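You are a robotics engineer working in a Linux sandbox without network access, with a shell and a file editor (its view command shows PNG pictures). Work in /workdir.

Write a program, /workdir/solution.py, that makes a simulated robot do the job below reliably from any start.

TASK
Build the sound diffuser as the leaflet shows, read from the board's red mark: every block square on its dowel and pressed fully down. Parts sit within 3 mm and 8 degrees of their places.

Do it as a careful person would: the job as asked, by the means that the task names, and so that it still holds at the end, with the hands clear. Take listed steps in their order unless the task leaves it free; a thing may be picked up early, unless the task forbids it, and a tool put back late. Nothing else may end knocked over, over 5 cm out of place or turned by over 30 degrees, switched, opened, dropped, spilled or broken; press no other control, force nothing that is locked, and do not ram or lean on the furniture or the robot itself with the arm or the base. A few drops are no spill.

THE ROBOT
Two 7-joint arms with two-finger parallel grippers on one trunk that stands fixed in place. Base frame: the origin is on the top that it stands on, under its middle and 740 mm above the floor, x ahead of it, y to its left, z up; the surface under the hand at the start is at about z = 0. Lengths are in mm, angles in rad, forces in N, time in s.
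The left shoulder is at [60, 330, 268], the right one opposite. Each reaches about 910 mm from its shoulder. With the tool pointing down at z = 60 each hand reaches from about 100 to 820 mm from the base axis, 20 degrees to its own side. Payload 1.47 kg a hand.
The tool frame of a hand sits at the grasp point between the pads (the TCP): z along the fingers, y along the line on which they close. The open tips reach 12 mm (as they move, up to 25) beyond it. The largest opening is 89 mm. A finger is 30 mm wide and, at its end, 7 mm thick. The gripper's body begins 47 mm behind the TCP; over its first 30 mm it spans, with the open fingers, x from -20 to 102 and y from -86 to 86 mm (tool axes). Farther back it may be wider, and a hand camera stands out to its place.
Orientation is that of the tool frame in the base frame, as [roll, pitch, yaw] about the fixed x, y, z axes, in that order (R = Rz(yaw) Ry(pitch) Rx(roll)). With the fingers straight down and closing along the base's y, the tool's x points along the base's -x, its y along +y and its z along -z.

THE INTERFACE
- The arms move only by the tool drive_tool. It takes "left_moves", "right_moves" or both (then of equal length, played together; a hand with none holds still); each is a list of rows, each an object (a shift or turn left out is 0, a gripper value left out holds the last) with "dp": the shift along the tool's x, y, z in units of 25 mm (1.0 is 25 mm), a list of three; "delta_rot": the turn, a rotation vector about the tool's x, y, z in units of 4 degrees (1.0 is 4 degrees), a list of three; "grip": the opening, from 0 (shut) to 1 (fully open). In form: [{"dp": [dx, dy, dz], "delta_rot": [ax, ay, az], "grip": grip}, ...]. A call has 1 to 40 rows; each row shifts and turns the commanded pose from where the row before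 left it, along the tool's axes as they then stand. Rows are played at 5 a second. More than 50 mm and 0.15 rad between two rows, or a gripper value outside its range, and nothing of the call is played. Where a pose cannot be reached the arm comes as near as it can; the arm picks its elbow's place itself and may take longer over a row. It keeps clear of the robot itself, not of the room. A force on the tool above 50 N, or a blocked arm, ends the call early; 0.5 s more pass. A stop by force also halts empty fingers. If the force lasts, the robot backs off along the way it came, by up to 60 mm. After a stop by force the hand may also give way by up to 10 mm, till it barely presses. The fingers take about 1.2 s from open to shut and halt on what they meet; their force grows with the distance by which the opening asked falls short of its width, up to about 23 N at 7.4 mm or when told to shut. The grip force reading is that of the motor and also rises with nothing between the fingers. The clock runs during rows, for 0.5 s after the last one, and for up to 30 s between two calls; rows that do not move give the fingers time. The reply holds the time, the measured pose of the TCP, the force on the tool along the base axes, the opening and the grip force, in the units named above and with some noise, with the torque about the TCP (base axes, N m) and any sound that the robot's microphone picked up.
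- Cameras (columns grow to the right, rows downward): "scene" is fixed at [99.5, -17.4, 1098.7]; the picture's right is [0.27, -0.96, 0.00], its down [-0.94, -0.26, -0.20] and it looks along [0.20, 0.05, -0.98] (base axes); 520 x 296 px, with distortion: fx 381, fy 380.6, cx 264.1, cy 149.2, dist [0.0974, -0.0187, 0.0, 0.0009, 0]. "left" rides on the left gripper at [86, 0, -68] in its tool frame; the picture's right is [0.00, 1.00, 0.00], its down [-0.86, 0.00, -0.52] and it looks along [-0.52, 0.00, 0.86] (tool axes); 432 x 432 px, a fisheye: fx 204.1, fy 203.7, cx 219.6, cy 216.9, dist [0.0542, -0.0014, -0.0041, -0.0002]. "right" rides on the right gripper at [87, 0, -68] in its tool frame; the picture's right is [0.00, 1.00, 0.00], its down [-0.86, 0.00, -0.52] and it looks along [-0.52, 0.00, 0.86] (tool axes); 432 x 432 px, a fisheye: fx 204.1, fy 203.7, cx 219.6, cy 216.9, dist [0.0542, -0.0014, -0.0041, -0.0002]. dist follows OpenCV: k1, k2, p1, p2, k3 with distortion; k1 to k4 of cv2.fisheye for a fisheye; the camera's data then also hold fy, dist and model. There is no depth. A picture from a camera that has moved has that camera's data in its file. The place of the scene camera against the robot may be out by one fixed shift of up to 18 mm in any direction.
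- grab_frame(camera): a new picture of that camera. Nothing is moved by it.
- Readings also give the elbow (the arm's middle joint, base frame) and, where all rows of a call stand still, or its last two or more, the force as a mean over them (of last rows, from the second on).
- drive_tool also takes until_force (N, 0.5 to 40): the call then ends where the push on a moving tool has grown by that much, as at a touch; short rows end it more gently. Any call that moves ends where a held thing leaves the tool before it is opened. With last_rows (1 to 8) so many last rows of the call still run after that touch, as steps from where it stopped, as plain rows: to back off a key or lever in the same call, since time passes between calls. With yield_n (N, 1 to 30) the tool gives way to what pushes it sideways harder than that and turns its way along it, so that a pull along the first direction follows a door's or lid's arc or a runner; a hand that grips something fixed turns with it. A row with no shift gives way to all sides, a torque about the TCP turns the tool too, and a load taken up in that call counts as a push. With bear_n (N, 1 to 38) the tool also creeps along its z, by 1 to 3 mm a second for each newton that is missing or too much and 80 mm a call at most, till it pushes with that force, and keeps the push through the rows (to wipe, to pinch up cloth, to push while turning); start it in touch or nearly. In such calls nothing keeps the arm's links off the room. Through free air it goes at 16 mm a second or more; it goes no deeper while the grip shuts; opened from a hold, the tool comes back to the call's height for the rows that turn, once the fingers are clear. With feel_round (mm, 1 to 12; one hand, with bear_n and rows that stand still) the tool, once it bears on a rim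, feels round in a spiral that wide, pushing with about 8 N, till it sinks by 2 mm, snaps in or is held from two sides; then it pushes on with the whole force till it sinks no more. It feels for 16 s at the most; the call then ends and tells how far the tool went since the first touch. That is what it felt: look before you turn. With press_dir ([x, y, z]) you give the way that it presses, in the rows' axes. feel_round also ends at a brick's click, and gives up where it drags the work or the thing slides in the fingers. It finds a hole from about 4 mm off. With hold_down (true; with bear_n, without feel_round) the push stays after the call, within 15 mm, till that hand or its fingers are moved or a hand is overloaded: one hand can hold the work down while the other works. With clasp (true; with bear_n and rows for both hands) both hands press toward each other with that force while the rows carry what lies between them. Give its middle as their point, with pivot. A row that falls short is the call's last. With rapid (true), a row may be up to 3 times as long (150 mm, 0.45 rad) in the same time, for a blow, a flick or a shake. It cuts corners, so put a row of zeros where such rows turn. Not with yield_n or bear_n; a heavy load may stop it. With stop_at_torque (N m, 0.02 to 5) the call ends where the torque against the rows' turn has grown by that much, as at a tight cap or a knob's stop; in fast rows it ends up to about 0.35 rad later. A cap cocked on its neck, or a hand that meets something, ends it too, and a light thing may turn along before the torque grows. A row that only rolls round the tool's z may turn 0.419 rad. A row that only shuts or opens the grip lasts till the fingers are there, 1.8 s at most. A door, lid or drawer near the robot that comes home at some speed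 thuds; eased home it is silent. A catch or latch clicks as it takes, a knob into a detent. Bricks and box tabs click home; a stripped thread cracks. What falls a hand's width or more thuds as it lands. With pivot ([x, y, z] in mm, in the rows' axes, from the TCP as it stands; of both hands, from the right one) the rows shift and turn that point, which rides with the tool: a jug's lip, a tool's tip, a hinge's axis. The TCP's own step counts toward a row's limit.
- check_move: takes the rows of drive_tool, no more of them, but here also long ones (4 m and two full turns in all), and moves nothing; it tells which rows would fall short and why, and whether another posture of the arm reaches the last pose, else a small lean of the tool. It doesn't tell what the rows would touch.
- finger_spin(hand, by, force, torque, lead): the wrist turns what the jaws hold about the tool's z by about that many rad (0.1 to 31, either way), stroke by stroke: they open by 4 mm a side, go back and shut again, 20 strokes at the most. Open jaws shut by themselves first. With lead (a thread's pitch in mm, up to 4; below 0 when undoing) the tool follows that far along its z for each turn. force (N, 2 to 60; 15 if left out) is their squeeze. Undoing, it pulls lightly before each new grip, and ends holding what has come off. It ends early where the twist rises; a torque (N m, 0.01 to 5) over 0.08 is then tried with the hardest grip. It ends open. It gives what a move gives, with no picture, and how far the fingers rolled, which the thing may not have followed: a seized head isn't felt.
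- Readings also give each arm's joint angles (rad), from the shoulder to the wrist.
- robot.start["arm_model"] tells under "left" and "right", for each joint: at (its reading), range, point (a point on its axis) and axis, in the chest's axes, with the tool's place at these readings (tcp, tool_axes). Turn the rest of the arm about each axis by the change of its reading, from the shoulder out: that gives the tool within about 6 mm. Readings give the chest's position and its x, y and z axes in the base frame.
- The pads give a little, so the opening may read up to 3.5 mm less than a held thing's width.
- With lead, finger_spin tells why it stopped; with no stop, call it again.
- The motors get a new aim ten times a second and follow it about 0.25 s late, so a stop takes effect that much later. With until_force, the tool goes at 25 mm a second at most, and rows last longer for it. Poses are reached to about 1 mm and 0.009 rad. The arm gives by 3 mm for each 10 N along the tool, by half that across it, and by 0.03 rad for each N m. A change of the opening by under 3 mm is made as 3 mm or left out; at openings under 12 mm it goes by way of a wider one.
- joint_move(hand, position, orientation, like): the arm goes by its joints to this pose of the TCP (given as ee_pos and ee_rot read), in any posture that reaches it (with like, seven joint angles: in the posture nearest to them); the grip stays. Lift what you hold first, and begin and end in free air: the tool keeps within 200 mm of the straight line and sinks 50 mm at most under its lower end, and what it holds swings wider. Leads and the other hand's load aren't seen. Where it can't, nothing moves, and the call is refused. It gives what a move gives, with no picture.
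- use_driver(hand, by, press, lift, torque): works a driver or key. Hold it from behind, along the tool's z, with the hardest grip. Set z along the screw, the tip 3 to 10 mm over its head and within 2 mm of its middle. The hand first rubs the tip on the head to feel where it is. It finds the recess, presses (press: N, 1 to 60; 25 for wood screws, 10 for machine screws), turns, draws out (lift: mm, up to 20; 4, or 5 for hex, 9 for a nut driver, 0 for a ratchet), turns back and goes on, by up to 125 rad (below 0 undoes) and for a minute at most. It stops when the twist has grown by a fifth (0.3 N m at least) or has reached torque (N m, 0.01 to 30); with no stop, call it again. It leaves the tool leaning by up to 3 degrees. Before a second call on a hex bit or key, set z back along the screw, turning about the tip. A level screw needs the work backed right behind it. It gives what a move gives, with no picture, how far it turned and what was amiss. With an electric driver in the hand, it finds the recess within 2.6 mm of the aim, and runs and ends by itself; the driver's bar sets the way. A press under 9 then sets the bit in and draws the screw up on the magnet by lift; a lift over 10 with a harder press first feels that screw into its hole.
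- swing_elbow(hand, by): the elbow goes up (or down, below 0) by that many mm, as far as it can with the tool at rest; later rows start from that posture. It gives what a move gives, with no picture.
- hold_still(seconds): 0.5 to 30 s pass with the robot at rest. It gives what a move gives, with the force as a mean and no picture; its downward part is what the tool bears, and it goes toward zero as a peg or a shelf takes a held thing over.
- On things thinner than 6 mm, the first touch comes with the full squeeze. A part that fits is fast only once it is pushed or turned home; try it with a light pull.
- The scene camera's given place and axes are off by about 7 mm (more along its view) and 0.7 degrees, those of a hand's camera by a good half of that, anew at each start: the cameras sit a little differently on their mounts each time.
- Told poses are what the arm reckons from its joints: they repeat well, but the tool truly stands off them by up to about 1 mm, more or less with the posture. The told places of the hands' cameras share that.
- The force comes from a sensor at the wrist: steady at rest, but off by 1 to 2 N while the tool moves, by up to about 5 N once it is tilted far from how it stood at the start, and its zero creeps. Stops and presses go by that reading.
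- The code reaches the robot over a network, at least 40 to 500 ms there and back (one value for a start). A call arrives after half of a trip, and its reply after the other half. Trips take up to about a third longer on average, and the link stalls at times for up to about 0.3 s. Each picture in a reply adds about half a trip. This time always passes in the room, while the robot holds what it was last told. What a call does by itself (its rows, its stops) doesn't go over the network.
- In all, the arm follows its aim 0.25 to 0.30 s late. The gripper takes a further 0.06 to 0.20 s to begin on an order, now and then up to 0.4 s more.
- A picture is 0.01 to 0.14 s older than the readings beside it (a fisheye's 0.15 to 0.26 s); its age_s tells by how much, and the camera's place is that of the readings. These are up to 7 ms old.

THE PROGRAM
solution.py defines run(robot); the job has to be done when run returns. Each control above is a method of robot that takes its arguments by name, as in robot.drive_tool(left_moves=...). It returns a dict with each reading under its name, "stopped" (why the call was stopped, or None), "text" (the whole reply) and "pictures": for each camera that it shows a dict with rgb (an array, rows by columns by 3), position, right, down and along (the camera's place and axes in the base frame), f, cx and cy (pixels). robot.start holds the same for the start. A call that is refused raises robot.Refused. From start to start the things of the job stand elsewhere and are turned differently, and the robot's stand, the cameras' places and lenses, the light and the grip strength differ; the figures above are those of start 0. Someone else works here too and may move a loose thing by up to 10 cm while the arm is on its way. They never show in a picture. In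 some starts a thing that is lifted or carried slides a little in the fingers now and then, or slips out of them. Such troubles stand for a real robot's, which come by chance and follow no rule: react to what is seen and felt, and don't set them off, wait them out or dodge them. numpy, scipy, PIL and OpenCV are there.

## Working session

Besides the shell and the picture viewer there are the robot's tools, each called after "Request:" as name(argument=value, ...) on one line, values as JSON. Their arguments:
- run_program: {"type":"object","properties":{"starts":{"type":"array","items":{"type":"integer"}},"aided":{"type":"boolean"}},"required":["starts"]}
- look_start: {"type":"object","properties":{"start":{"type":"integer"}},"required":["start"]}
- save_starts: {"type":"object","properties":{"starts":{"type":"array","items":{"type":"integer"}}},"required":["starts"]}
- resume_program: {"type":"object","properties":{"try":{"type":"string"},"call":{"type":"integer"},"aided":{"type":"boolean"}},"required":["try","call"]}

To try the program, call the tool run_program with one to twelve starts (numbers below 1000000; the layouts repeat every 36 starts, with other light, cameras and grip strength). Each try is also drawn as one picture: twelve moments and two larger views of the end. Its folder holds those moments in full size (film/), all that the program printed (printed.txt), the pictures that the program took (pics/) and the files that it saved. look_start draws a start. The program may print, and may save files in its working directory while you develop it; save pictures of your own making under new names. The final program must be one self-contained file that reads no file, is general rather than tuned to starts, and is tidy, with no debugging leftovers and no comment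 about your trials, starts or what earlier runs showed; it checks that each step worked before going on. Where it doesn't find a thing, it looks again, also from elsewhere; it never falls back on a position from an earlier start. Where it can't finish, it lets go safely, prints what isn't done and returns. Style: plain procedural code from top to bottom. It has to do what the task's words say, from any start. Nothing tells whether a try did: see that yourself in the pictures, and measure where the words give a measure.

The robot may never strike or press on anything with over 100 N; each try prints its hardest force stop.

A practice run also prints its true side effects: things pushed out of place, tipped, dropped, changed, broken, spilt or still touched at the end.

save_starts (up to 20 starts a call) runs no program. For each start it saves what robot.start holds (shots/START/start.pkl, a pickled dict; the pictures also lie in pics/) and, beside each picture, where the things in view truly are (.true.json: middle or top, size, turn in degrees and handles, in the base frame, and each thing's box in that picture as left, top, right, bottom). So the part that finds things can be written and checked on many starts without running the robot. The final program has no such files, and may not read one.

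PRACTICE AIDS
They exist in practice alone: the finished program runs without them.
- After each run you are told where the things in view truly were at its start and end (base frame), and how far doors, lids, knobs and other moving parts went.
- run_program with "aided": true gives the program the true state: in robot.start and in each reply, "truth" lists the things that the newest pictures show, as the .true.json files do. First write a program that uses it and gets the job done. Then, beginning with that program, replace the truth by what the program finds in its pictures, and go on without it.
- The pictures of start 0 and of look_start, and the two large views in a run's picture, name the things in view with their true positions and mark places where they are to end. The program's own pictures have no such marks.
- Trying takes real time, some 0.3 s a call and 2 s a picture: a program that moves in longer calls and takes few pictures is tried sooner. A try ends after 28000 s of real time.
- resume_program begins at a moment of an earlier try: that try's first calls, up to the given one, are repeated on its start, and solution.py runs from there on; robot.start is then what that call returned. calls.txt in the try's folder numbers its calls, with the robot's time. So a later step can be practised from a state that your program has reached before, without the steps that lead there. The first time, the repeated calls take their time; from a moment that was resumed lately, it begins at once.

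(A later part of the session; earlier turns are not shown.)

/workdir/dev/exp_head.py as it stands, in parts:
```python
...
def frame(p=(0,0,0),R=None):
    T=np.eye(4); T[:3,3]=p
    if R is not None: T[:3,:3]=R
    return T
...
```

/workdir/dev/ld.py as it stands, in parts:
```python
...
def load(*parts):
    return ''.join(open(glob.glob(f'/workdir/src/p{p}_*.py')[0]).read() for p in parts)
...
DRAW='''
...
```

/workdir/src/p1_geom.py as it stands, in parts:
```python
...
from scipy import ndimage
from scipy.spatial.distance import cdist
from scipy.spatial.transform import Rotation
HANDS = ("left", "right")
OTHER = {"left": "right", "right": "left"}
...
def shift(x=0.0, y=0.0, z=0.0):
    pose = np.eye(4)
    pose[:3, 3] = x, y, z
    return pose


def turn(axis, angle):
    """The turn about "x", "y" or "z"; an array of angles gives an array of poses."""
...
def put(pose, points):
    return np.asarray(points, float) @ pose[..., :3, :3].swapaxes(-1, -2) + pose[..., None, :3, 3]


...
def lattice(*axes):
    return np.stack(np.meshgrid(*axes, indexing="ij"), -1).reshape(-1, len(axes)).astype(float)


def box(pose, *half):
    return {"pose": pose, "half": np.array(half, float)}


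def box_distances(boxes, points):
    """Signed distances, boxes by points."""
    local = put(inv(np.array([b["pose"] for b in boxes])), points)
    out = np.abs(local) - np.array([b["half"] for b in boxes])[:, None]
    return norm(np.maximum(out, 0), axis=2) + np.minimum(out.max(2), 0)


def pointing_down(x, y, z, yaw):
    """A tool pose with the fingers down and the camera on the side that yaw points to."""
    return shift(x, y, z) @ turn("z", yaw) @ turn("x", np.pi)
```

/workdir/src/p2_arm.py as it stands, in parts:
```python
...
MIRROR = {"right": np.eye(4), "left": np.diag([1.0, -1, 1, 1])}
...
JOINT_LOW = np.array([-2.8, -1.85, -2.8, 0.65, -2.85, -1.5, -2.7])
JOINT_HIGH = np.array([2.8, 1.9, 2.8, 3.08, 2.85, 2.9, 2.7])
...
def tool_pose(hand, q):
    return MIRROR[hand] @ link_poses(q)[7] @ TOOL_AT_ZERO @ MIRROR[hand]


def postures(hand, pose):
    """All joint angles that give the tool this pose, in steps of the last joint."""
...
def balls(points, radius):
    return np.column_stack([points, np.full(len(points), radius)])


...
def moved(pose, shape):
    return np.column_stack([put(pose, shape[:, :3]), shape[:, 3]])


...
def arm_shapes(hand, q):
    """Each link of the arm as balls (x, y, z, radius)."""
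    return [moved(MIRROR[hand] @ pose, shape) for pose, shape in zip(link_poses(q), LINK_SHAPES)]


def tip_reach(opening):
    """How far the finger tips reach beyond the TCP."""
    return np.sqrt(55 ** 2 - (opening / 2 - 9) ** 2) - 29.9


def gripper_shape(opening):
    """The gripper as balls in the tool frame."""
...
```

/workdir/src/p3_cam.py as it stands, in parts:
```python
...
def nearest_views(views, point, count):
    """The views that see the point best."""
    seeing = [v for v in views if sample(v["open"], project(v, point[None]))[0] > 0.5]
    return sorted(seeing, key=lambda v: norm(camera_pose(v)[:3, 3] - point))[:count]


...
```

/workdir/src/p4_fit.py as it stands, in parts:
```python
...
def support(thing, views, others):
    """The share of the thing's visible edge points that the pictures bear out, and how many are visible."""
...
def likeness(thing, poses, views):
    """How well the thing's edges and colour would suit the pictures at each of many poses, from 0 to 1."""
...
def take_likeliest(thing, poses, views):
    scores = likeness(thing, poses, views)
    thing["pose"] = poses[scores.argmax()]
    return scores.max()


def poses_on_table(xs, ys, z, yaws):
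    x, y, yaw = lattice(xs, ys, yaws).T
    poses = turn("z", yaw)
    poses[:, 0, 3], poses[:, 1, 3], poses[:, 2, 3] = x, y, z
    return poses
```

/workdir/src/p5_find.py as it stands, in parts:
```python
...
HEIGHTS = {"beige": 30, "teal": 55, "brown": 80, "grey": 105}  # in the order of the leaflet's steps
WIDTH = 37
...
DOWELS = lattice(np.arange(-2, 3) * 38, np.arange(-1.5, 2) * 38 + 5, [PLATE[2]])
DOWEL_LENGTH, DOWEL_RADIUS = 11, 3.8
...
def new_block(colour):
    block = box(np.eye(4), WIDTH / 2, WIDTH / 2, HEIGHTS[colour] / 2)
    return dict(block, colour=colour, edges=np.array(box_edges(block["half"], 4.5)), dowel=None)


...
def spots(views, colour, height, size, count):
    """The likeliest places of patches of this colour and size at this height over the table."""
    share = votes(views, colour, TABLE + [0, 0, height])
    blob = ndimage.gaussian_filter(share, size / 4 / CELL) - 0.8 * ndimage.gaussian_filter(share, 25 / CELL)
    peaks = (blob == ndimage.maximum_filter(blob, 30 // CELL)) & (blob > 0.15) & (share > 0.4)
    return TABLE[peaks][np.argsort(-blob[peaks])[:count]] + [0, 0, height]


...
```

View /workdir/v/a.png

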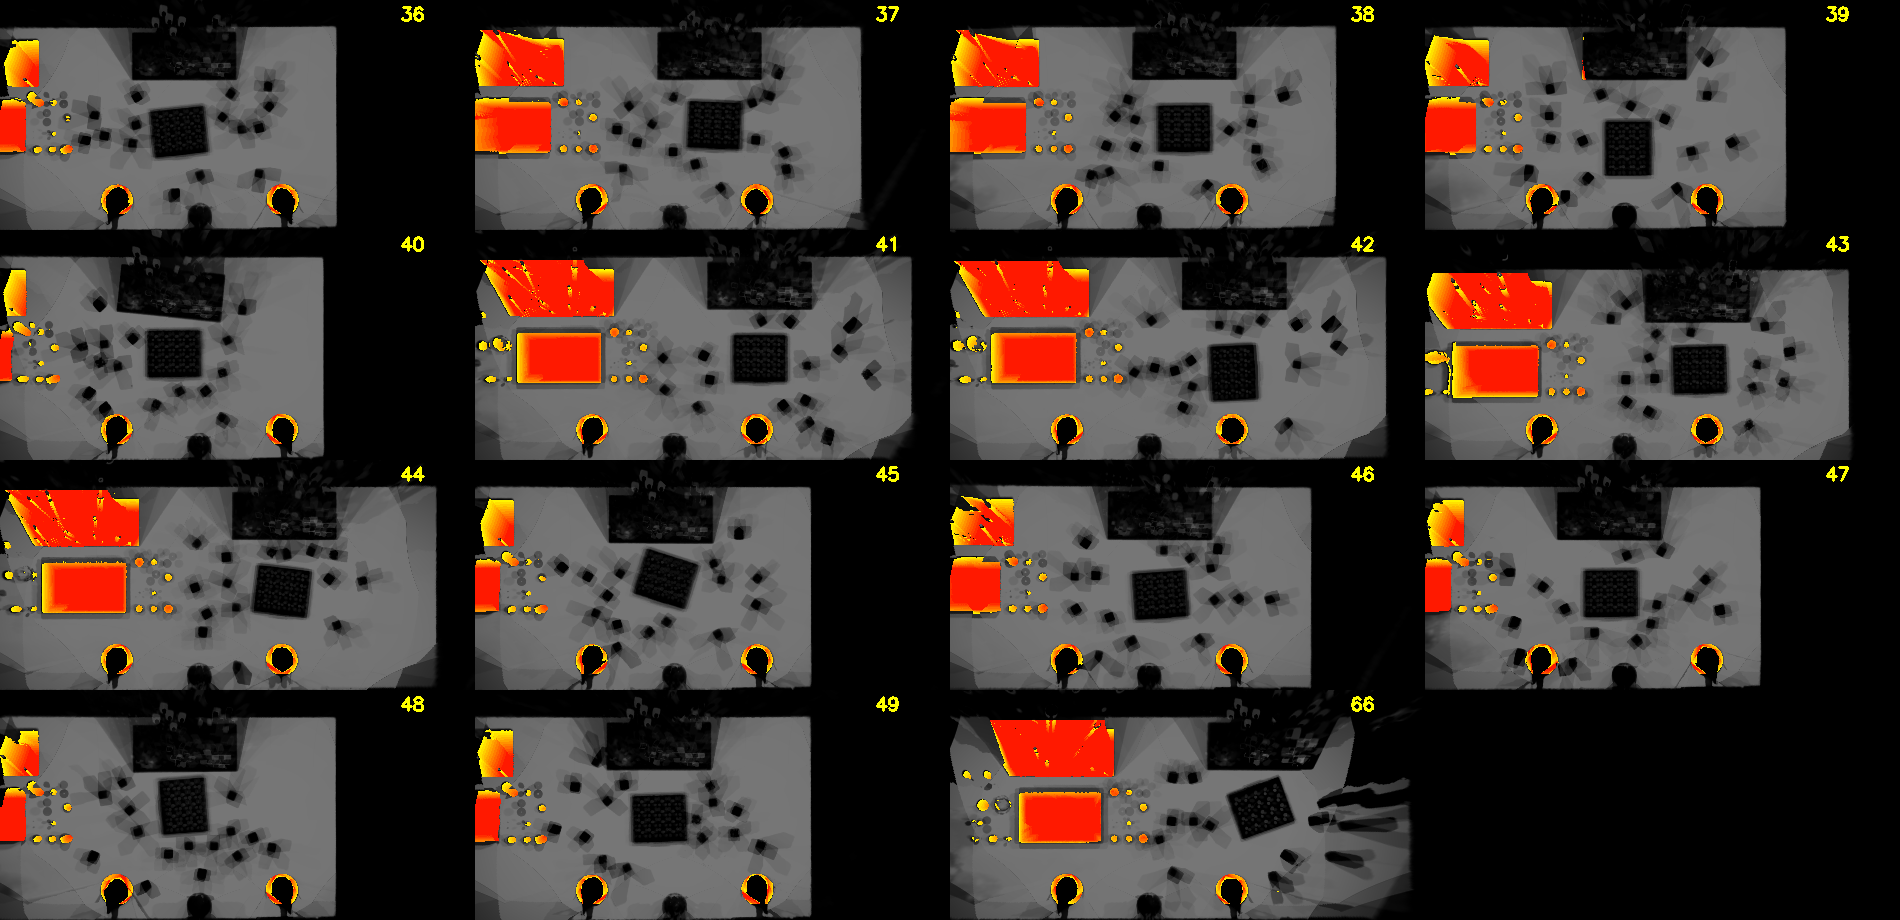

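```bash
cd /workdir/src && cat >> p5_find.py <<'EOF'
def overlap(a, b):
    """How deep two things reach into each other."""
    return -box_distances([b], put(a["pose"], lattice(*[(-1, -0.5, 0, 0.5, 1)] * 3) * a["half"])).min()


def certainty(block, views, others):
    return likeness(block, block["pose"][None], views)[0] * support(block, views, others)[0]


def find_standing(views, colour, known, count):
    """Up to `count` blocks of this colour that stand on the table and are not among the known things."""
    found = []
    for spot in spots(views, colour, HEIGHTS[colour], WIDTH, 16):
        if box_distances(known, spot[None] * [1, 1, 0.5]).min() < 8:
            continue
        block, near = new_block(colour), nearest_views(views, spot, 4)
        steps = np.arange(-12, 13, 4)
        poses = poses_on_table(spot[0] + steps, spot[1] + steps, spot[2] / 2, np.arange(7) * np.pi / 14)
        if take_likeliest(block, poses, near) > 0.1:
            fit([block], near, known, ON_TABLE, (3, 2, 1.5))
            found.append(dict(block, certainty=certainty(block, near, known)))
    blocks = []
    for block in sorted(found, key=lambda b: -b["certainty"]):
        if block["certainty"] > 0.05 and all(overlap(block, other) < 3 for other in known + blocks):
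            blocks.append(block)
    return blocks[:count]


EOF
git init -q . 2>&1 | tail -1; git add -A; git -c user.name=a -c user.email=a@b commit -qm vision; df -h /workdir | tail -1
cat > p6_plan.py <<'EOF'
# ---------------------------------------------------------------- planning

OPENING = 49  # of the fingers, on the way to a block and from it
GRIP_DEPTH = 20  # less than the step between two heights, so the fingers stay over the neighbours
CARRY_HEIGHT = 148  # of the lowest point of the hand or its load
TILTS = np.radians([0, 12, -12, 25, -25, 35, -35, 45, -45, 58, -58, 70, -70])
TRUNK = [box(shift(0, 0, 42), 50, 50, 42), box(shift(-22, 0, 100), 95, 32, 17),
         box(shift(-10, 0, 110) @ turn("y", -0.265) @ shift(z=320), 26, 26, 320),
         box(shift(-140, 0, 900), 110, 130, 180),
         box(shift(60, -330, 8), 64, 64, 8), box(shift(60, 330, 8), 64, 64, 8)]


def room_boxes(back, right):
    """The table and the walls at x = back and y = right."""
    return [box(shift(*middle), 2000, 2000, 2000)
            for middle in ((0, 0, -2000), (back + 2000, 0, 0), (0, right - 2000, 0))]


def things(job):
    """All that is known to stand on the table."""
    return job["fixtures"] + ([job["board"]] if job["board"] else []) + job["blocks"]


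def robot_shape(hand, q, opening):
    return np.vstack(arm_shapes(hand, q) + [moved(tool_pose(hand, q), gripper_shape(opening))])


def load_shape(block, grip):
    """A held block as balls in the tool frame; `grip` is the tool's pose in the block's frame."""
    points = lattice((-1, 1), (-1, 1), np.linspace(-1, 1, 5)) * (block["half"] - 7)
    return moved(inv(grip), balls(points, 9))


def surroundings(job, hand, other_q, without=()):
    """What this hand has to keep clear of while the other arm has the joint angles other_q."""
    boxes = [thing for thing in things(job) if all(thing is not w for w in without)]
    if job["board"]:
        boxes += [box(job["board"]["pose"] @ shift(*d), DOWEL_RADIUS, DOWEL_RADIUS, DOWEL_LENGTH - 2) for d in DOWELS]
    other = robot_shape(OTHER[hand], other_q, OPENING)
    other = other[(other[:, 3] > 25) | (np.arange(len(other)) % 5 == 0)] + [0, 0, 0, 12]
    return {"boxes": job["room"] + boxes, "clutter": job["clutter"], "other arm": other}


def ball_gap(a, b):
    return (cdist(a[:, :3], b[:, :3]) - a[:, 3:] - b[:, 3]).min()


def gap(world, shape):
    """The least distance of a shape from its surroundings, up to 30 mm. Thick parts get a wider berth."""
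    points, radii = shape[:, :3], 1.2 * shape[:, 3]
    middle = points.mean(0)
    rough = box_distances(world["boxes"], middle[None])[:, 0] - (norm(points - middle, axis=1) + radii).max()
    near = [b for b, distance in zip(world["boxes"], rough) if distance < 30]
    gaps = [30, ball_gap(shape, world["other arm"]),
            (world["clutter"].query(points, distance_upper_bound=90)[0] - radii).min()]
    return min(gaps + ([(box_distances(near, points) - radii).min()] if near else []))


def arm_gap(world, hand, q, shape):
    """The least distance of the arm's links from their surroundings, and of the hand from its own arm."""
    links = arm_shapes(hand, q)
    far_end = np.vstack(links[5:] + [moved(tool_pose(hand, q), shape)])
    return min(gap(world, np.vstack(links[1:])), ball_gap(far_end, np.vstack(links[:3])) - 8,
               ball_gap(far_end[-len(shape):], np.vstack(links[3:5])) - 8)


def awkwardness(q):
    """Zero for an arm with its elbow and wrist in one upright plane and its joints well within their ranges."""
    near_limits = np.maximum(np.abs(q[..., [0, 6]]) - [1.5, 2.1], 0).sum(-1)
    return np.abs(q[..., 2]) + np.abs(q[..., 4]) + near_limits


def unlike_postures(hand, pose, count):
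    """A few clearly different postures for this pose, the least awkward first."""
    choice = postures(hand, pose)
    for _ in range(count):
        if len(choice):
            q = choice[awkwardness(choice).argmin()]
            choice = choice[np.abs(choice - q).max(1) > 0.35]
            yield q


def clear_posture(world, hand, pose, shape):
    if gap(world, moved(pose, shape)) > 10:
        return next((q for q in unlike_postures(hand, pose, 10) if arm_gap(world, hand, q, shape) > 8), None)


def plan_descent(world, hand, pose, load):
    """How the open hand can come straight down to this pose: the cost and the postures above it, or None."""
    shape = gripper_shape(OPENING)
    loaded = np.vstack([shape, load])
    rises = [max(40, CARRY_HEIGHT - (put(pose, s[:, :3])[:, 2] - s[:, 3]).min()) for s in (shape, loaded)]
    room = 30
    for rise in (0, 20, 45, 80, *rises):
        room = min(room, gap(world, moved(shift(z=rise) @ pose, shape)))
        if room < 2:
            return None
    levels = [postures(hand, shift(z=rise) @ pose) for rise in (rises[0] / 2, *rises)]
    if not all(len(level) for level in levels):
        return None
    for q in unlike_postures(hand, pose, 14):
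        path = [q]
        for level in levels:
            path.append(level[(norm(level - path[-1], axis=1) + 0.4 * awkwardness(level)).argmin()])
        if np.abs(np.diff(path, axis=0)).max() < 0.7 and all(arm_gap(world, hand, p, loaded) > 3 for p in path):
            cost = awkwardness(np.array(path)).max() + max(0, 12 - room) ** 2 / 25
            return {"cost": cost, "empty": path[2], "loaded": path[3]}


def grips(block):
    """The tool's poses in the block's frame for taking it by its top, each with its cost."""
    for tilt, quarter in itertools.product(TILTS, range(4)):
        depth = GRIP_DEPTH - 10 * np.cos(tilt) - 15 * abs(np.sin(tilt))
        pose = pointing_down(0, 0, block["half"][2] - depth, quarter * np.pi / 2) @ turn("y", tilt)
        yield 7 * abs(tilt), pose @ shift(z=10 - tip_reach(WIDTH))


def plan_setting_down(world, hand, block, grip, goals):
    """The best way to bring a gripped block to one of the goals, which are pairs of a dowel and a pose."""
    options = []
    for dowel, pose in goals:
        descent = plan_descent(world, hand, pose @ grip, load_shape(block, grip))
        if descent:
            options.append(dict(descent, dowel=dowel, goal=pose))
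        if len(options) >= 4:
            break
    return options


def plan_move(job, block, goals, limit=np.inf, without=()):
    """The cheapest way, under the limit, to take the block and bring it to one of the goals, or None."""
    best = None
    worlds = {hand: surroundings(job, hand, job["rest"][OTHER[hand]], [block, *without]) for hand in HANDS}
    for (number, (cost, grip)), hand in itertools.product(enumerate(grips(block)), HANDS):
        cost += 0.3 * (hand != job["busy"]) + 6 * block.get("failed", []).count((hand, number))
        pick = cost < limit and plan_descent(worlds[hand], hand, block["pose"] @ grip, load_shape(block, grip))
        if not pick or cost + pick["cost"] >= limit:
            continue
        for place in plan_setting_down(worlds[hand], hand, block, grip, goals):
            total = cost + pick["cost"] + awkwardness(place["loaded"])
            total += 0.15 * np.abs(place["loaded"] - pick["loaded"]).max()
            if total < limit:
                limit, best = total, {"cost": total, "hand": hand, "block": block, "grip": grip,
                                      "name": (hand, number), "pick": pick, "place": place}
    return best


def seat(job, block, dowel):
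    return job["board"]["pose"] @ shift(*DOWELS[dowel]) @ shift(z=block["half"][2])


def free_dowels(job, colour):
    taken = [block["dowel"] for block in job["blocks"]]
    return [k for k, wanted in enumerate(job["pattern"]) if wanted == colour and k not in taken]


def dowel_goals(job, block):
    return [(dowel, seat(job, block, dowel) @ turn("z", quarter * np.pi / 2))
            for dowel in free_dowels(job, block["colour"]) for quarter in range(4)]


def rest_posture(job, hand):
    """A posture that is out of the other arm's way."""
    world = surroundings(job, hand, joints(job, OTHER[hand]))
    for angle in (-0.8, -0.4, 0):
        pose = shift(60, -330) @ turn("z", angle) @ pointing_down(300, 0, 380, 0)
        q = clear_posture(world, hand, MIRROR[hand] @ pose @ MIRROR[hand], gripper_shape(OPENING))
        if q is not None:
            return q
    return joints(job, hand)


def joints(job, hand):
    return np.array(job["reading"][hand + "_joint angles"])


def sweep_is_clear(world, hand, start, end, shape):
    count = int(np.abs((end - start) * [3, 3, 2, 2, 1, 1, 0.7]).max() / 0.15) + 3
    return all(gap(world, moved(tool_pose(hand, q), shape)) > 5 and arm_gap(world, hand, q, shape) > 0
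               for q in np.linspace(start, end, count)[1:-1])


def legs(hand, start, end):
    """Splits a joint move till the tool keeps near to the straight line in each part."""
    way = np.array([tool_pose(hand, q)[:3, 3] for q in np.linspace(start, end, 9)])
    strays = norm(way - np.linspace(way[0], way[-1], 9), axis=1).max()
    if strays < 140 and way[:, 2].min() > way[[0, -1], 2].min() - 30:
        return [end]
    return legs(hand, start, (start + end) / 2) + legs(hand, (start + end) / 2, end)


def plan_route(world, hand, start, end, shape):
    """Postures that lead from start to end through free air, or None."""
    if sweep_is_clear(world, hand, start, end, shape):
        return legs(hand, start, end)
    chance = np.random.default_rng(0)
    from_start, to_end = [], []
    for k in range(150):
        via = start + chance.uniform(0, 1, 7) * (end - start) + chance.normal(0, 0.1 + k / 300, 7)
        via = np.clip(via - [0, 0.25, 0, 0.1, 0, 0, 0], JOINT_LOW, JOINT_HIGH)
        pose = tool_pose(hand, via)
        if pose[0, 3] < 0 or gap(world, moved(pose, shape)) < 15 or arm_gap(world, hand, via, shape) < 10:
            continue
        if sweep_is_clear(world, hand, start, via, shape):
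            from_start.append(via)
        if sweep_is_clear(world, hand, end, via, shape):
            to_end.append(via)
        for a, b in itertools.product(from_start[::-1], to_end[::-1]):
            if (a is via or b is via) and sweep_is_clear(world, hand, a, b, shape):
                return legs(hand, start, a) + ([] if a is b else legs(hand, a, b)) + legs(hand, b, end)


EOF
sed -i 's/^from scipy.spatial.distance import cdist/from scipy.spatial import KDTree\nfrom scipy.spatial.distance import cdist/' p1_geom.py
cd ../dev; python3 f3.py | sed 's/np.float64//g'; cat > pl1.py <<'EOF'
from ld import *
exec(load(1,2,3,4,5,6)+DRAW)
for s,(th,L,pat,e,C,r) in pickle.load(open('worlds.pkl','rb')).items():
    if sys.argv[1:] and str(s) not in sys.argv[1:]: continue
    job=dict(board=th[0],blocks=th[1:],fixtures=TRUNK+[box(L['pose']@shift(z=-90),212,152,90)],room=room_boxes(e[0]-5,e[1]+5),clutter=KDTree(C),pattern=pat,reading=dict(r),busy='left')
    job['rest']={h:rest_posture(job,h) for h in HANDS}; Q=dict(job['rest']); t0=time.time(); print('==',s,Q['right'][0].round(1),Q['left'][0].round(1))
    for c in HEIGHTS:
        for k in range(5):
            best=None
            for b in job['blocks']:
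                if b['colour']==c and b['dowel'] is None: best=plan_move(job,b,dowel_goals(job,b),best['cost'] if best else np.inf) or best
            if not best:
                b=[b for b in job['blocks'] if b['colour']==c and b['dowel'] is None][0]; print('  NONE',c,b['pose'][:2,3]); b['dowel']=free_dowels(job,c)[0]; b['pose']=seat(job,b,b['dowel']); continue
            h,b=best['hand'],best['block']
            if h!=job['busy']: Q=dict(job['rest']); job['busy']=h
            r1=plan_route(surroundings(job,h,Q[OTHER[h]]),h,Q[h],best['pick']['empty'],gripper_shape(OPENING))
            r2=plan_route(surroundings(job,h,Q[OTHER[h]],[b]),h,best['pick']['loaded'],best['place']['loaded'],np.vstack([gripper_shape(37),load_shape(b,best['grip'])]))
            if best['cost']>1.5 or not r1 or not r2 or len(r1+r2)>3: print('  ',c,b['pose'][:2,3].round(),best['name'],round(best['cost'],1),best['pick']['empty'],round(awkwardness(best['place']['loaded']),1),r1 and len(r1),r2 and len(r2))
            b['dowel'],b['pose']=best['place']['dowel'],best['place']['goal']; Q[h]=best['place']['empty']
    print('  t',round(time.time()-t0))
EOF
timeout 500 python3 pl1.py
```

```text
bash: line 86: git: command not found
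/dev/vda        252G  1.8G   80G   3% /
36 [0.59] [609.99  60.34 135.  ] -90 getrtrgertegegrtrteg ((748.0), (-544.0)) 62264 [1.  2.8 0.3]
37 [0.54] [ 611.27 -139.62  135.  ] -90 getrtrgertegegrtrteg ((748.0), (-744.0)) 49398 [1.  3.  0.3]
38 [0.58] [ 611.57 -139.46  135.  ] -90 getrtrgertegegrtrteg ((748.0), (-744.0)) 58602 [0.9 2.8 0.3]
39 [0.57] [610.25 -39.76 135.  ] -90 getrtrgertegegrtrteg ((748.0), (-644.0)) 61502 [0.9 2.6 0.3]
40 [0.55] [582.56 116.34 135.  ] -96 getrtrgertegegrtrteg ((748.0), (-496.0)) 51907 [0.8 2.6 0.2]
41 [0.51] [ 611.51 -340.65  135.  ] -90 getrtrgertegegrtrteg ((748.0), (-944.0)) 46486 [0.9 2.7 0.3]
42 [0.54] [ 610.94 -339.64  135.  ] -90 getrtrgertegegrtrteg ((744.0), (-944.0)) 46085 [1.  2.7 0.3]
43 [0.57] [ 560.72 -290.96  135.  ] -90 getrtrgertegegrtrteg ((696.0), (-896.0)) 46177 [0.9 2.9 0.3]
44 [0.49] [ 611.34 -339.27  135.  ] -90 getrtrgertegegrtrteg ((748.0), (-944.0)) 52105 [1.  3.  0.3]
45 [0.59] [597.76  54.15 135.  ] -90 getrtrgertegegrtrteg ((748.0), (-544.0)) 45996 [0.9 2.7 0.3]
46 [0.53] [611.05 -40.44 135.  ] -90 getrtrgertegegrtrteg ((752.0), (-644.0)) 52106 [0.9 2.7 0.3]
47 [0.53] [611.64  62.43 135.  ] -90 getrtrgertegegrtrteg ((748.0), (-544.0)) 49904 [0.9 3.  0.3]
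48 [0.6] [602.99  57.77 135.  ] -89 getrtrgertegegrtrteg ((748.0), (-544.0)) 54655 [0.9 2.7 0.3]
49 [0.59] [610.13  61.98 135.  ] -90 getrtrgertegegrtrteg ((748.0), (-544.0)) 55447 [0.9 2.8 0.3]
66 [0.62] [ 609.71 -439.68  135.  ] -90 getrtrgertegegrtrteg ((748.0), (-960.0)) 58277 [1.  2.6 0.2]
== 36 -0.4 -0.8
   beige [493.  15.] ('left', 11) 3.9 [ 0.65  0.41  0.03  1.63 -0.14  1.27 -0.55] 0.2 2 1
   beige [ 166. -157.] ('left', 17) 8.1 [ 0.81 -0.01  0.64  2.31 -0.57  0.62 -1.85] 0.3 1 1
  NONE beige [167.02 302.54]
  NONE beige [437.67 352.84]
  NONE beige [287.85 -99.68]
   teal [88. 96.] ('left', 1) 2.5 [ 0.97 -0.91  0.46  2.86  0.39  1.17  2.68] 0.0 1 1
   teal [315. 380.] ('left', 11) 3.5 [-0.13 -0.5  -0.01  2.64 -0.07  1.2  -0.28] 0.3 2 1
   teal [297. 453.] ('left', 5) 6.4 [-0.38 -0.5  -0.    2.65 -0.13  1.17  2.59] 0.3 1 1
   teal [ 345. -239.] ('right', 19) 8.4 [ 0.01 -0.46 -0.01  2.67  0.47  1.1   1.08] 0.4 1 1
   grey [ 165. -238.] ('right', 8) 3.4 [ 0.25 -1.29  0.56  2.93  0.36  1.58 -1.04] 0.1 1 1
  t 10
== 37 -0.8 -0.8
   beige [467. 113.] ('left', 11) 4.9 [ 0.52  0.19  0.    1.95 -0.08  1.21 -0.32] 0.2 1 1
   beige [ 473. -444.] ('right', 11) 7.1 [-0.91  0.02  0.55  2.17  0.18  1.08  0.88] 0.3 1 1
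   beige [ 179. -177.] ('right', 7) 8.3 [ 1.39 -0.35 -0.11  2.59  2.84 -0.97 -1.17] 0.2 2 2
   beige [ 211. -265.] ('right', 7) 8.3 [ 0.95 -0.48 -0.1   2.69  2.84 -0.99 -1.19] 0.2 2 2
  NONE beige [371.86  11.38]
   brown [ 183. -446.] ('right', 11) 1.9 [-0.89 -0.95 -0.01  2.89  0.1   1.38  0.47] 0.1 1 1
   brown [ 108. -184.] ('right', 8) 2.9 [ 0.67 -1.09  0.39  2.9   0.37  1.53  0.08] 0.1 1 1
   grey [186. 204.] ('left', 11) 2.3 [ 0.94 -0.91  0.    2.88 -0.11  1.35 -0.53] 0.2 1 1
  t 14
== 38 -0.8 -0.8
   beige [ 197. -246.] ('right', 3) 4.3 [ 1.39 -0.61 -0.54  2.69  2.79 -1.02 -1.78] 0.0 2 2
   teal [393. 137.] ('right', 9) 2.1 [ 1.04  0.42 -0.01  1.64 -0.22  1.12 -1.29] 0.2 1 1
   teal [ 201. -449.] ('right', 8) 3.7 [-0.07 -1.03 -0.37  2.89 -0.45  1.43 -0.61] 0.1 1 1
   brown [ 120. -232.] ('right', 16) 3.5 [ 0.98 -0.87 -0.01  2.85  0.02  1.59  0.07] 0.2 1 1
   brown [162. 233.] ('left', 0) 4.1 [ 1.48 -0.66 -0.43  2.74  2.84 -1.03 -0.6 ] 0.0 2 2
   grey [459.  85.] ('right', 17) 4.4 [ 0.97  0.31 -0.03  1.88 -0.53  0.89 -1.57] 0.6 2 2
  t 12
== 39 -0.4 -0.8
   beige [ 492. -163.] ('left', 2) 2.3 [ 0.85  0.71  0.    1.19 -0.    1.24 -1.87] 0.0 2 1
   beige [445. 186.] ('left', 4) 4.3 [ 0.4  -0.26 -0.01  2.54 -0.13  0.67  0.47] 0.2 1 1
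   beige [ 247. -174.] ('left', 6) 5.9 [ 1.09  0.29  0.05  1.84  0.23  1.05 -1.79] 0.2 1 1
   beige [ 435. -240.] ('left', 18) 8.1 [ 1.5   0.72 -0.56  1.37 -0.05  0.95 -1.94] 0.2 1 1
  NONE beige [569.4  249.38]
   teal [ 382. -162.] ('left', 3) 3.9 [ 0.99  0.44 -0.    1.62  0.    1.08  0.55] 0.0 1 1
   teal [302. 295.] ('left', 3) 4.1 [ 0.14 -0.78  0.    2.85  0.    1.07 -0.04] 0.0 1 1
   teal [147. 144.] ('left', 11) 4.6 [ 1.05 -0.74 -0.01  2.79  0.07  1.28  0.34] 0.2 1 1
   teal [ 80. 236.] ('left', 27) 7.4 [ 1.45 -0.72  0.02  2.81 -0.03  1.66 -0.06] 0.3 1 1
   brown [ 474. -329.] ('right', 4) 3.2 [ 0.02 -0.26 -0.01  2.54 -0.04  0.65  0.12] 0.2 1 1
   grey [182. 380.] ('left', 11) 3.3 [ 0.35 -1.27 -0.47  2.93 -0.44  1.67  0.08] 0.2 1 1
   grey [ 107. -208.] ('right', 16) 3.9 [ 0.93 -0.84 -0.01  2.84  0.13  1.55  0.31] 0.2 1 1
  t 16
== 40 0.0 -0.8
   beige [ 350. -117.] ('left', 10) 5.5 [ 1.07  0.18 -0.01  2.01 -0.24  0.85 -1.96] 0.2 2 1
   beige [ 332. -308.] ('right', 11) 5.6 [ 0.03 -0.46 -0.03  2.62  0.1   1.17  0.49] 0.1 1 1
   beige [218. 283.] ('left', 0) 8.1 [ 2.   -1.26 -0.86  2.8   2.33 -1.5  -0.06] 0.0 2 2
  NONE beige [470.04 416.06]
  NONE beige [403.88 -50.81]
   teal [214. -26.] ('left', 11) 3.9 [ 1.18 -0.04 -0.05  2.22  0.05  1.17  0.22] 0.1 1 1
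   teal [210. 437.] ('left', 9) 5.0 [-1.09 -0.42  0.07  2.64 -2.85 -0.96 -1.81] 0.2 2 3
   teal [150. 376.] ('left', 37) 13.6 [ 2.49  1.24 -1.85  2.82  0.25  1.71  1.94] 1.1 2 2
   brown [161. 173.] ('left', 11) 1.9 [ 0.9  -0.83 -0.    2.84  0.08  1.33  0.37] 0.2 1 1
   brown [326. 396.] ('left', 8) 3.3 [-0.3  -0.43  0.01  2.59  0.06  1.19  0.22] 0.2 1 1
  t 11
== 41 -0.8 -0.8
   beige [435.   3.] ('right', 11) 3.9 [0.59 0.21 0.05 1.95 0.22 1.06 1.16] 0.0 1 1
   beige [ 432. -547.] ('right', 7) 5.1 [-0.54 -0.2  -0.    2.48  0.06  0.65 -0.21] 0.0 1 1
   beige [ 390. -765.] ('right', 10) 5.4 [-1.    0.36 -0.    1.73  0.22  1.14  1.11] 0.1 1 1
   beige [ 123. -255.] ('right', 25) 8.3 [ 1.41 -0.83  0.01  2.87 -0.19  1.68 -0.32] 0.5 1 1
   teal [ 159. -435.] ('right', 19) 3.4 [-0.85 -0.72 -0.    2.78  0.02  1.52  0.04] 0.2 1 1
  t 11
== 42 -0.8 -0.8
   beige [ 429. -520.] ('right', 11) 5.8 [-0.55  0.05  0.06  2.12  0.04  1.18  0.16] 0.9 1 1
   beige [ 204. -560.] ('right', 11) 4.8 [-0.99 -0.44  0.    2.6  -0.03  1.19 -0.12] 0.0 1 1
   beige [140.  43.] ('right', 22) 10.4 [ 1.11  0.14  0.    2.05  0.39  1.44 -2.57] 1.0 1 1
  NONE beige [ 349.48 -486.55]
  NONE beige [406.02 -32.11]
   teal [ 476. -589.] ('right', 3) 2.0 [-0.56  0.13  0.    2.06 -0.    0.96  0.41] 0.9 1 1
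   teal [ 294. -102.] ('right', 8) 3.3 [ 0.33 -0.27  0.36  2.44  0.19  1.16  0.31] 0.0 1 1
   teal [307. -21.] ('right', 3) 3.4 [ 0.9  -0.17 -0.    2.4  -0.    0.91  1.16] 0.0 1 1
   teal [ 150. -134.] ('right', 9) 6.2 [ 1.34 -0.89  0.01  2.89 -0.21  1.2  -1.22] 0.5 1 1
   brown [  88. -553.] ('right', 11) 1.9 [-1.34 -0.67  0.    2.75 -0.1   1.24 -0.46] 0.0 1 1
   brown [ 493. -444.] ('right', 11) 1.9 [-0.3   0.14  0.01  2.    0.08  1.2   0.32] 0.0 1 1
   brown [ 456. -360.] ('left', 31) 10.7 [ 1.59  1.01 -0.73  1.16 -0.05  0.6   1.01] 0.6 3 2
  t 17
== 43 -0.8 -0.8
   beige [393. -19.] ('left', 11) 2.7 [0.76 0.25 0.01 1.86 0.08 1.23 0.35] 0.1 2 1
   beige [ 396. -504.] ('right', 1) 4.1 [ 1.39  0.63 -1.98  2.42  0.65  1.11  2.63] 0.0 4 3
   beige [  12. -585.] ('right', 19) 7.7 [-1.33 -0.39 -0.15  2.57 -0.34  1.33 -0.54] 0.0 1 1
   beige [333. 116.] ('right', 12) 8.7 [ 0.66  0.01  0.34  2.34  0.39  0.41 -0.7 ] 0.6 1 1
  NONE beige [  80.86 -193.99]
   teal [ 371. -658.] ('right', 0) 2.0 [-0.81  0.01 -0.    2.2   0.    0.93 -0.97] 0.0 1 1
   teal [133. -97.] ('right', 16) 7.2 [ 1.2  -0.32  0.    2.5   0.07  1.39  0.13] 0.1 1 1
   brown [  81. -499.] ('right', 11) 1.8 [-1.34 -0.92  0.    2.88 -0.08  1.38 -0.36] 0.0 1 1
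  t 14
== 44 -0.8 -0.8
   beige [ 456. -617.] ('right', 3) 1.9 [-0.63  0.12  0.    2.06 -0.    0.96  0.17] 0.0 1 1
   beige [ 249. -624.] ('right', 11) 5.5 [-0.91 -0.16 -0.11  2.35  0.01  1.16  0.14] 0.2 1 1
   beige [417.  27.] ('right', 5) 5.9 [ 0.64  0.23  0.07  1.91  0.2   1.09 -2.07] 0.2 1 1
   beige [ 148. -433.] ('right', 27) 8.9 [-0.68 -0.56  0.    2.71 -0.09  1.59 -0.14] 0.6 1 1
   grey [  39. -151.] ('right', 8) 2.0 [ 1.61 -0.85  0.01  2.85  0.06  1.35  0.22] 0.0 1 1
  t 9
== 45 -0.4 -0.8
   beige [462. 300.] ('left', 3) 3.7 [ 0.07 -0.15  0.    2.38  0.    0.91 -0.11] 0.0 1 1
   beige [521. 356.] ('left', 0) 3.8 [-0.06  0.04  0.    2.17 -0.    0.93  0.01] 0.0 1 1
   beige [ 247. -229.] ('left', 11) 5.2 [1.17 0.57 0.02 1.39 0.15 1.32 0.8 ] 0.2 1 1
   beige [107.  12.] ('right', 14) 9.0 [ 1.1  -0.21  0.07  2.43  0.44  1.16 -2.26] 0.5 1 1
   teal [201. 229.] ('left', 19) 3.7 [ 0.88 -0.66  0.    2.75 -0.18  1.45 -0.38] 0.2 1 1
   teal [428. 445.] ('left', 3) 3.7 [-0.3  -0.21  0.    2.44  0.    0.91 -1.02] 0.0 1 1
   teal [ 558. -259.] ('right', 4) 5.7 [ 0.07  0.03  0.08  2.23 -0.06  0.67  0.2 ] 0.2 1 1
   brown [212.  32.] ('left', 11) 3.6 [ 1.11 -0.23 -0.06  2.42  0.08  1.14  0.38] 0.1 2 1
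   brown [ 441. -156.] ('left', 0) 3.6 [ 0.91  0.55 -0.    1.45  0.    1.14  1.31] 0.0 1 1
   grey [ 163. -173.] ('right', 1) 1.7 [ 0.34 -1.28  0.57  2.94  0.55  1.44 -1.62] 0.0 1 1
   grey [113. 228.] ('left', 19) 3.8 [ 1.1  -0.86  0.    2.85  0.    1.59 -0.  ] 0.2 1 1
  t 13
== 46 -0.4 -0.8
   beige [473.  83.] ('right', 6) 5.7 [ 0.55  0.59  0.24  1.39  0.01  1.34 -2.4 ] 0.2 1 1
   beige [ 192. -274.] ('right', 35) 10.7 [-0.65 -0.87 -0.01  2.96  0.48  1.68  0.62] 1.0 1 1
   beige [343. 140.] ('left', 22) 10.6 [ 0.16 -0.11  0.09  2.36  0.53  1.3  -2.41] 0.8 1 1
  NONE beige [ 469.73 -399.75]
   teal [229. 159.] ('right', 7) 4.8 [ 1.3   0.35 -0.    1.73 -0.13  1.24  2.56] 0.2 2 1
   brown [ 144. -199.] ('right', 8) 2.6 [ 0.62 -1.02  0.26  2.9   0.24  1.47  0.06] 0.1 1 1
   grey [ 81. 202.] ('left', 10) 3.2 [ 0.83 -1.35  0.58  2.93  0.4   1.65 -0.91] 0.1 1 1
  t 10
== 47 -0.4 -0.8
   beige [333. 261.] ('right', 0) 3.0 [ 1.14  0.69 -0.    1.23  0.    1.22 -0.18] 0.0 1 1
   beige [ 216. -212.] ('left', 6) 5.8 [ 1.06  0.24  0.21  1.97  0.07  0.75 -0.51] 0.3 2 1
   teal [ 259. -381.] ('left', 7) 2.0 [ 1.31  0.88 -0.02  0.96  0.03  1.1  -0.08] 0.2 1 1
   teal [ 86. 416.] ('left', 24) 5.0 [-1.3  -0.74  0.01  2.82  0.01  1.68  0.  ] 0.4 2 2
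   teal [213. 434.] ('left', 7) 9.0 [-1.08 -0.48  0.09  2.67 -2.83 -0.93  1.58] 0.2 2 2
   brown [ 51. 207.] ('left', 19) 3.8 [ 1.54 -0.82  0.01  2.83  0.05  1.57  0.09] 0.2 2 1
  t 10
== 48 -0.4 -0.8
   beige [ 335. -230.] ('left', 3) 4.1 [ 1.11  0.58 -0.    1.41  0.    1.15  0.81] 0.0 2 1
   beige [ 334. -297.] ('right', 19) 8.5 [-0.15 -0.44 -0.04  2.63  0.39  1.2   0.87] 0.3 1 1
   beige [229. 250.] ('left', 10) 9.2 [ 0.96 -0.5  -0.12  2.68  2.82 -0.93  1.5 ] 0.1 2 2
   beige [311. 431.] ('right', 18) 9.7 [ 1.07  1.13  0.66  0.7  -0.88  1.09 -2.42] 0.3 2 1
  NONE beige [ 522.99 -209.61]
   teal [203. 123.] ('left', 0) 1.6 [ 0.97 -0.75 -0.    2.83 -0.    1.06  0.92] 0.0 1 1
   teal [196. 422.] ('left', 1) 3.6 [ 1.12 -1.26 -0.86  2.8   2.34 -1.5   0.46] 0.0 2 2
   teal [126. -10.] ('left', 7) 5.9 [ 1.47 -0.4   0.02  2.62 -0.25  0.88  1.44] 0.3 1 1
   teal [ 78. 213.] ('left', 4) 6.4 [ 2.2  -0.55 -0.25  2.76  2.85 -1.11 -0.54] 0.2 2 2
  t 10
== 49 -0.4 -0.8
   beige [192. -54.] ('left', 8) 2.6 [ 1.13 -0.24  0.04  2.51  0.24  0.75  2.17] 0.2 2 1
   beige [493. 294.] ('left', 0) 3.5 [ 0.08 -0.05 -0.    2.27 -0.    0.92  1.04] 0.0 1 1
   beige [ 148. -121.] ('left', 7) 4.0 [ 1.27 -0.06  0.17  2.31 -0.22  0.77  1.05] 0.2 1 1
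   beige [ 173. -191.] ('right', 33) 9.2 [ 1.49 -0.42  0.01  2.68 -0.4   1.58 -0.45] 0.4 1 1
  NONE beige [189.2  485.78]
   teal [ 373. -250.] ('left', 6) 5.2 [ 1.    0.6   0.02  1.4   0.19  1.03 -1.07] 0.2 1 1
   teal [270. 357.] ('left', 11) 5.6 [-0.01 -0.75  0.02  2.81 -0.12  1.25 -0.63] 0.2 1 1
   teal [301. 472.] ('left', 19) 7.8 [-0.45 -0.28  0.12  2.48 -0.23  1.31 -0.54] 0.3 1 1
   brown [181. 287.] ('left', 16) 3.6 [ 0.16 -0.82 -0.01  2.83  0.09  1.56  0.22] 0.3 1 1
   brown [ 285. -239.] ('left', 10) 5.9 [ 1.28  0.48 -0.02  1.58 -0.22  1.04 -1.73] 0.2 1 1
   grey [148. 189.] ('left', 8) 3.5 [ 0.2  -1.23  0.44  2.94  0.55  1.58  0.67] 0.4 1 1
   grey [ 239. -344.] ('right', 2) 7.8 [-0.84 -0.5   0.53  2.62 -2.84 -0.98 -1.72] 0.0 3 2
  t 10
== 66 -0.8 -0.8
   beige [ 274. -131.] ('right', 1) 2.5 [ 0.75 -0.56  0.    2.72  0.    0.98 -2.18] 0.0 1 1
   beige [ 183. -421.] ('right', 2) 4.4 [ 1.06 -1.27 -0.82  2.83  2.37 -1.49 -0.6 ] 0.0 2 2
   beige [ 464. -620.] ('right', 4) 5.8 [-0.76  0.12  0.06  2.08  0.25  0.91 -1.51] 0.2 1 1
   beige [ 179. -272.] ('right', 16) 6.6 [ 0.49 -0.78  0.01  2.81 -0.02  1.55 -0.04] 0.2 1 1
   teal [333. -89.] ('right', 8) 3.5 [ 0.93 -0.15 -0.13  2.34 -0.16  1.12 -0.54] 0.1 1 1
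   brown [ 116. -491.] ('right', 11) 1.8 [-1.25 -0.9  -0.01  2.86  0.01  1.38  0.09] 0.1 1 1
   brown [ 416. -747.] ('right', 16) 4.0 [-0.66  0.51 -0.06  1.51 -0.34  1.39 -0.87] 0.4 1 1
   grey [ 316. -772.] ('right', 2) 1.6 [-1.05  0.19 -0.    1.97  0.    0.98  1.78] 0.0 2 1
   grey [-28. 342.] ('left', 44) 12.0 [-1.99  1.8  -1.62  2.46  0.41  2.46  1.68] 0.1 2 8
  t 16bash: git: command not found
bash: git: command not found
```

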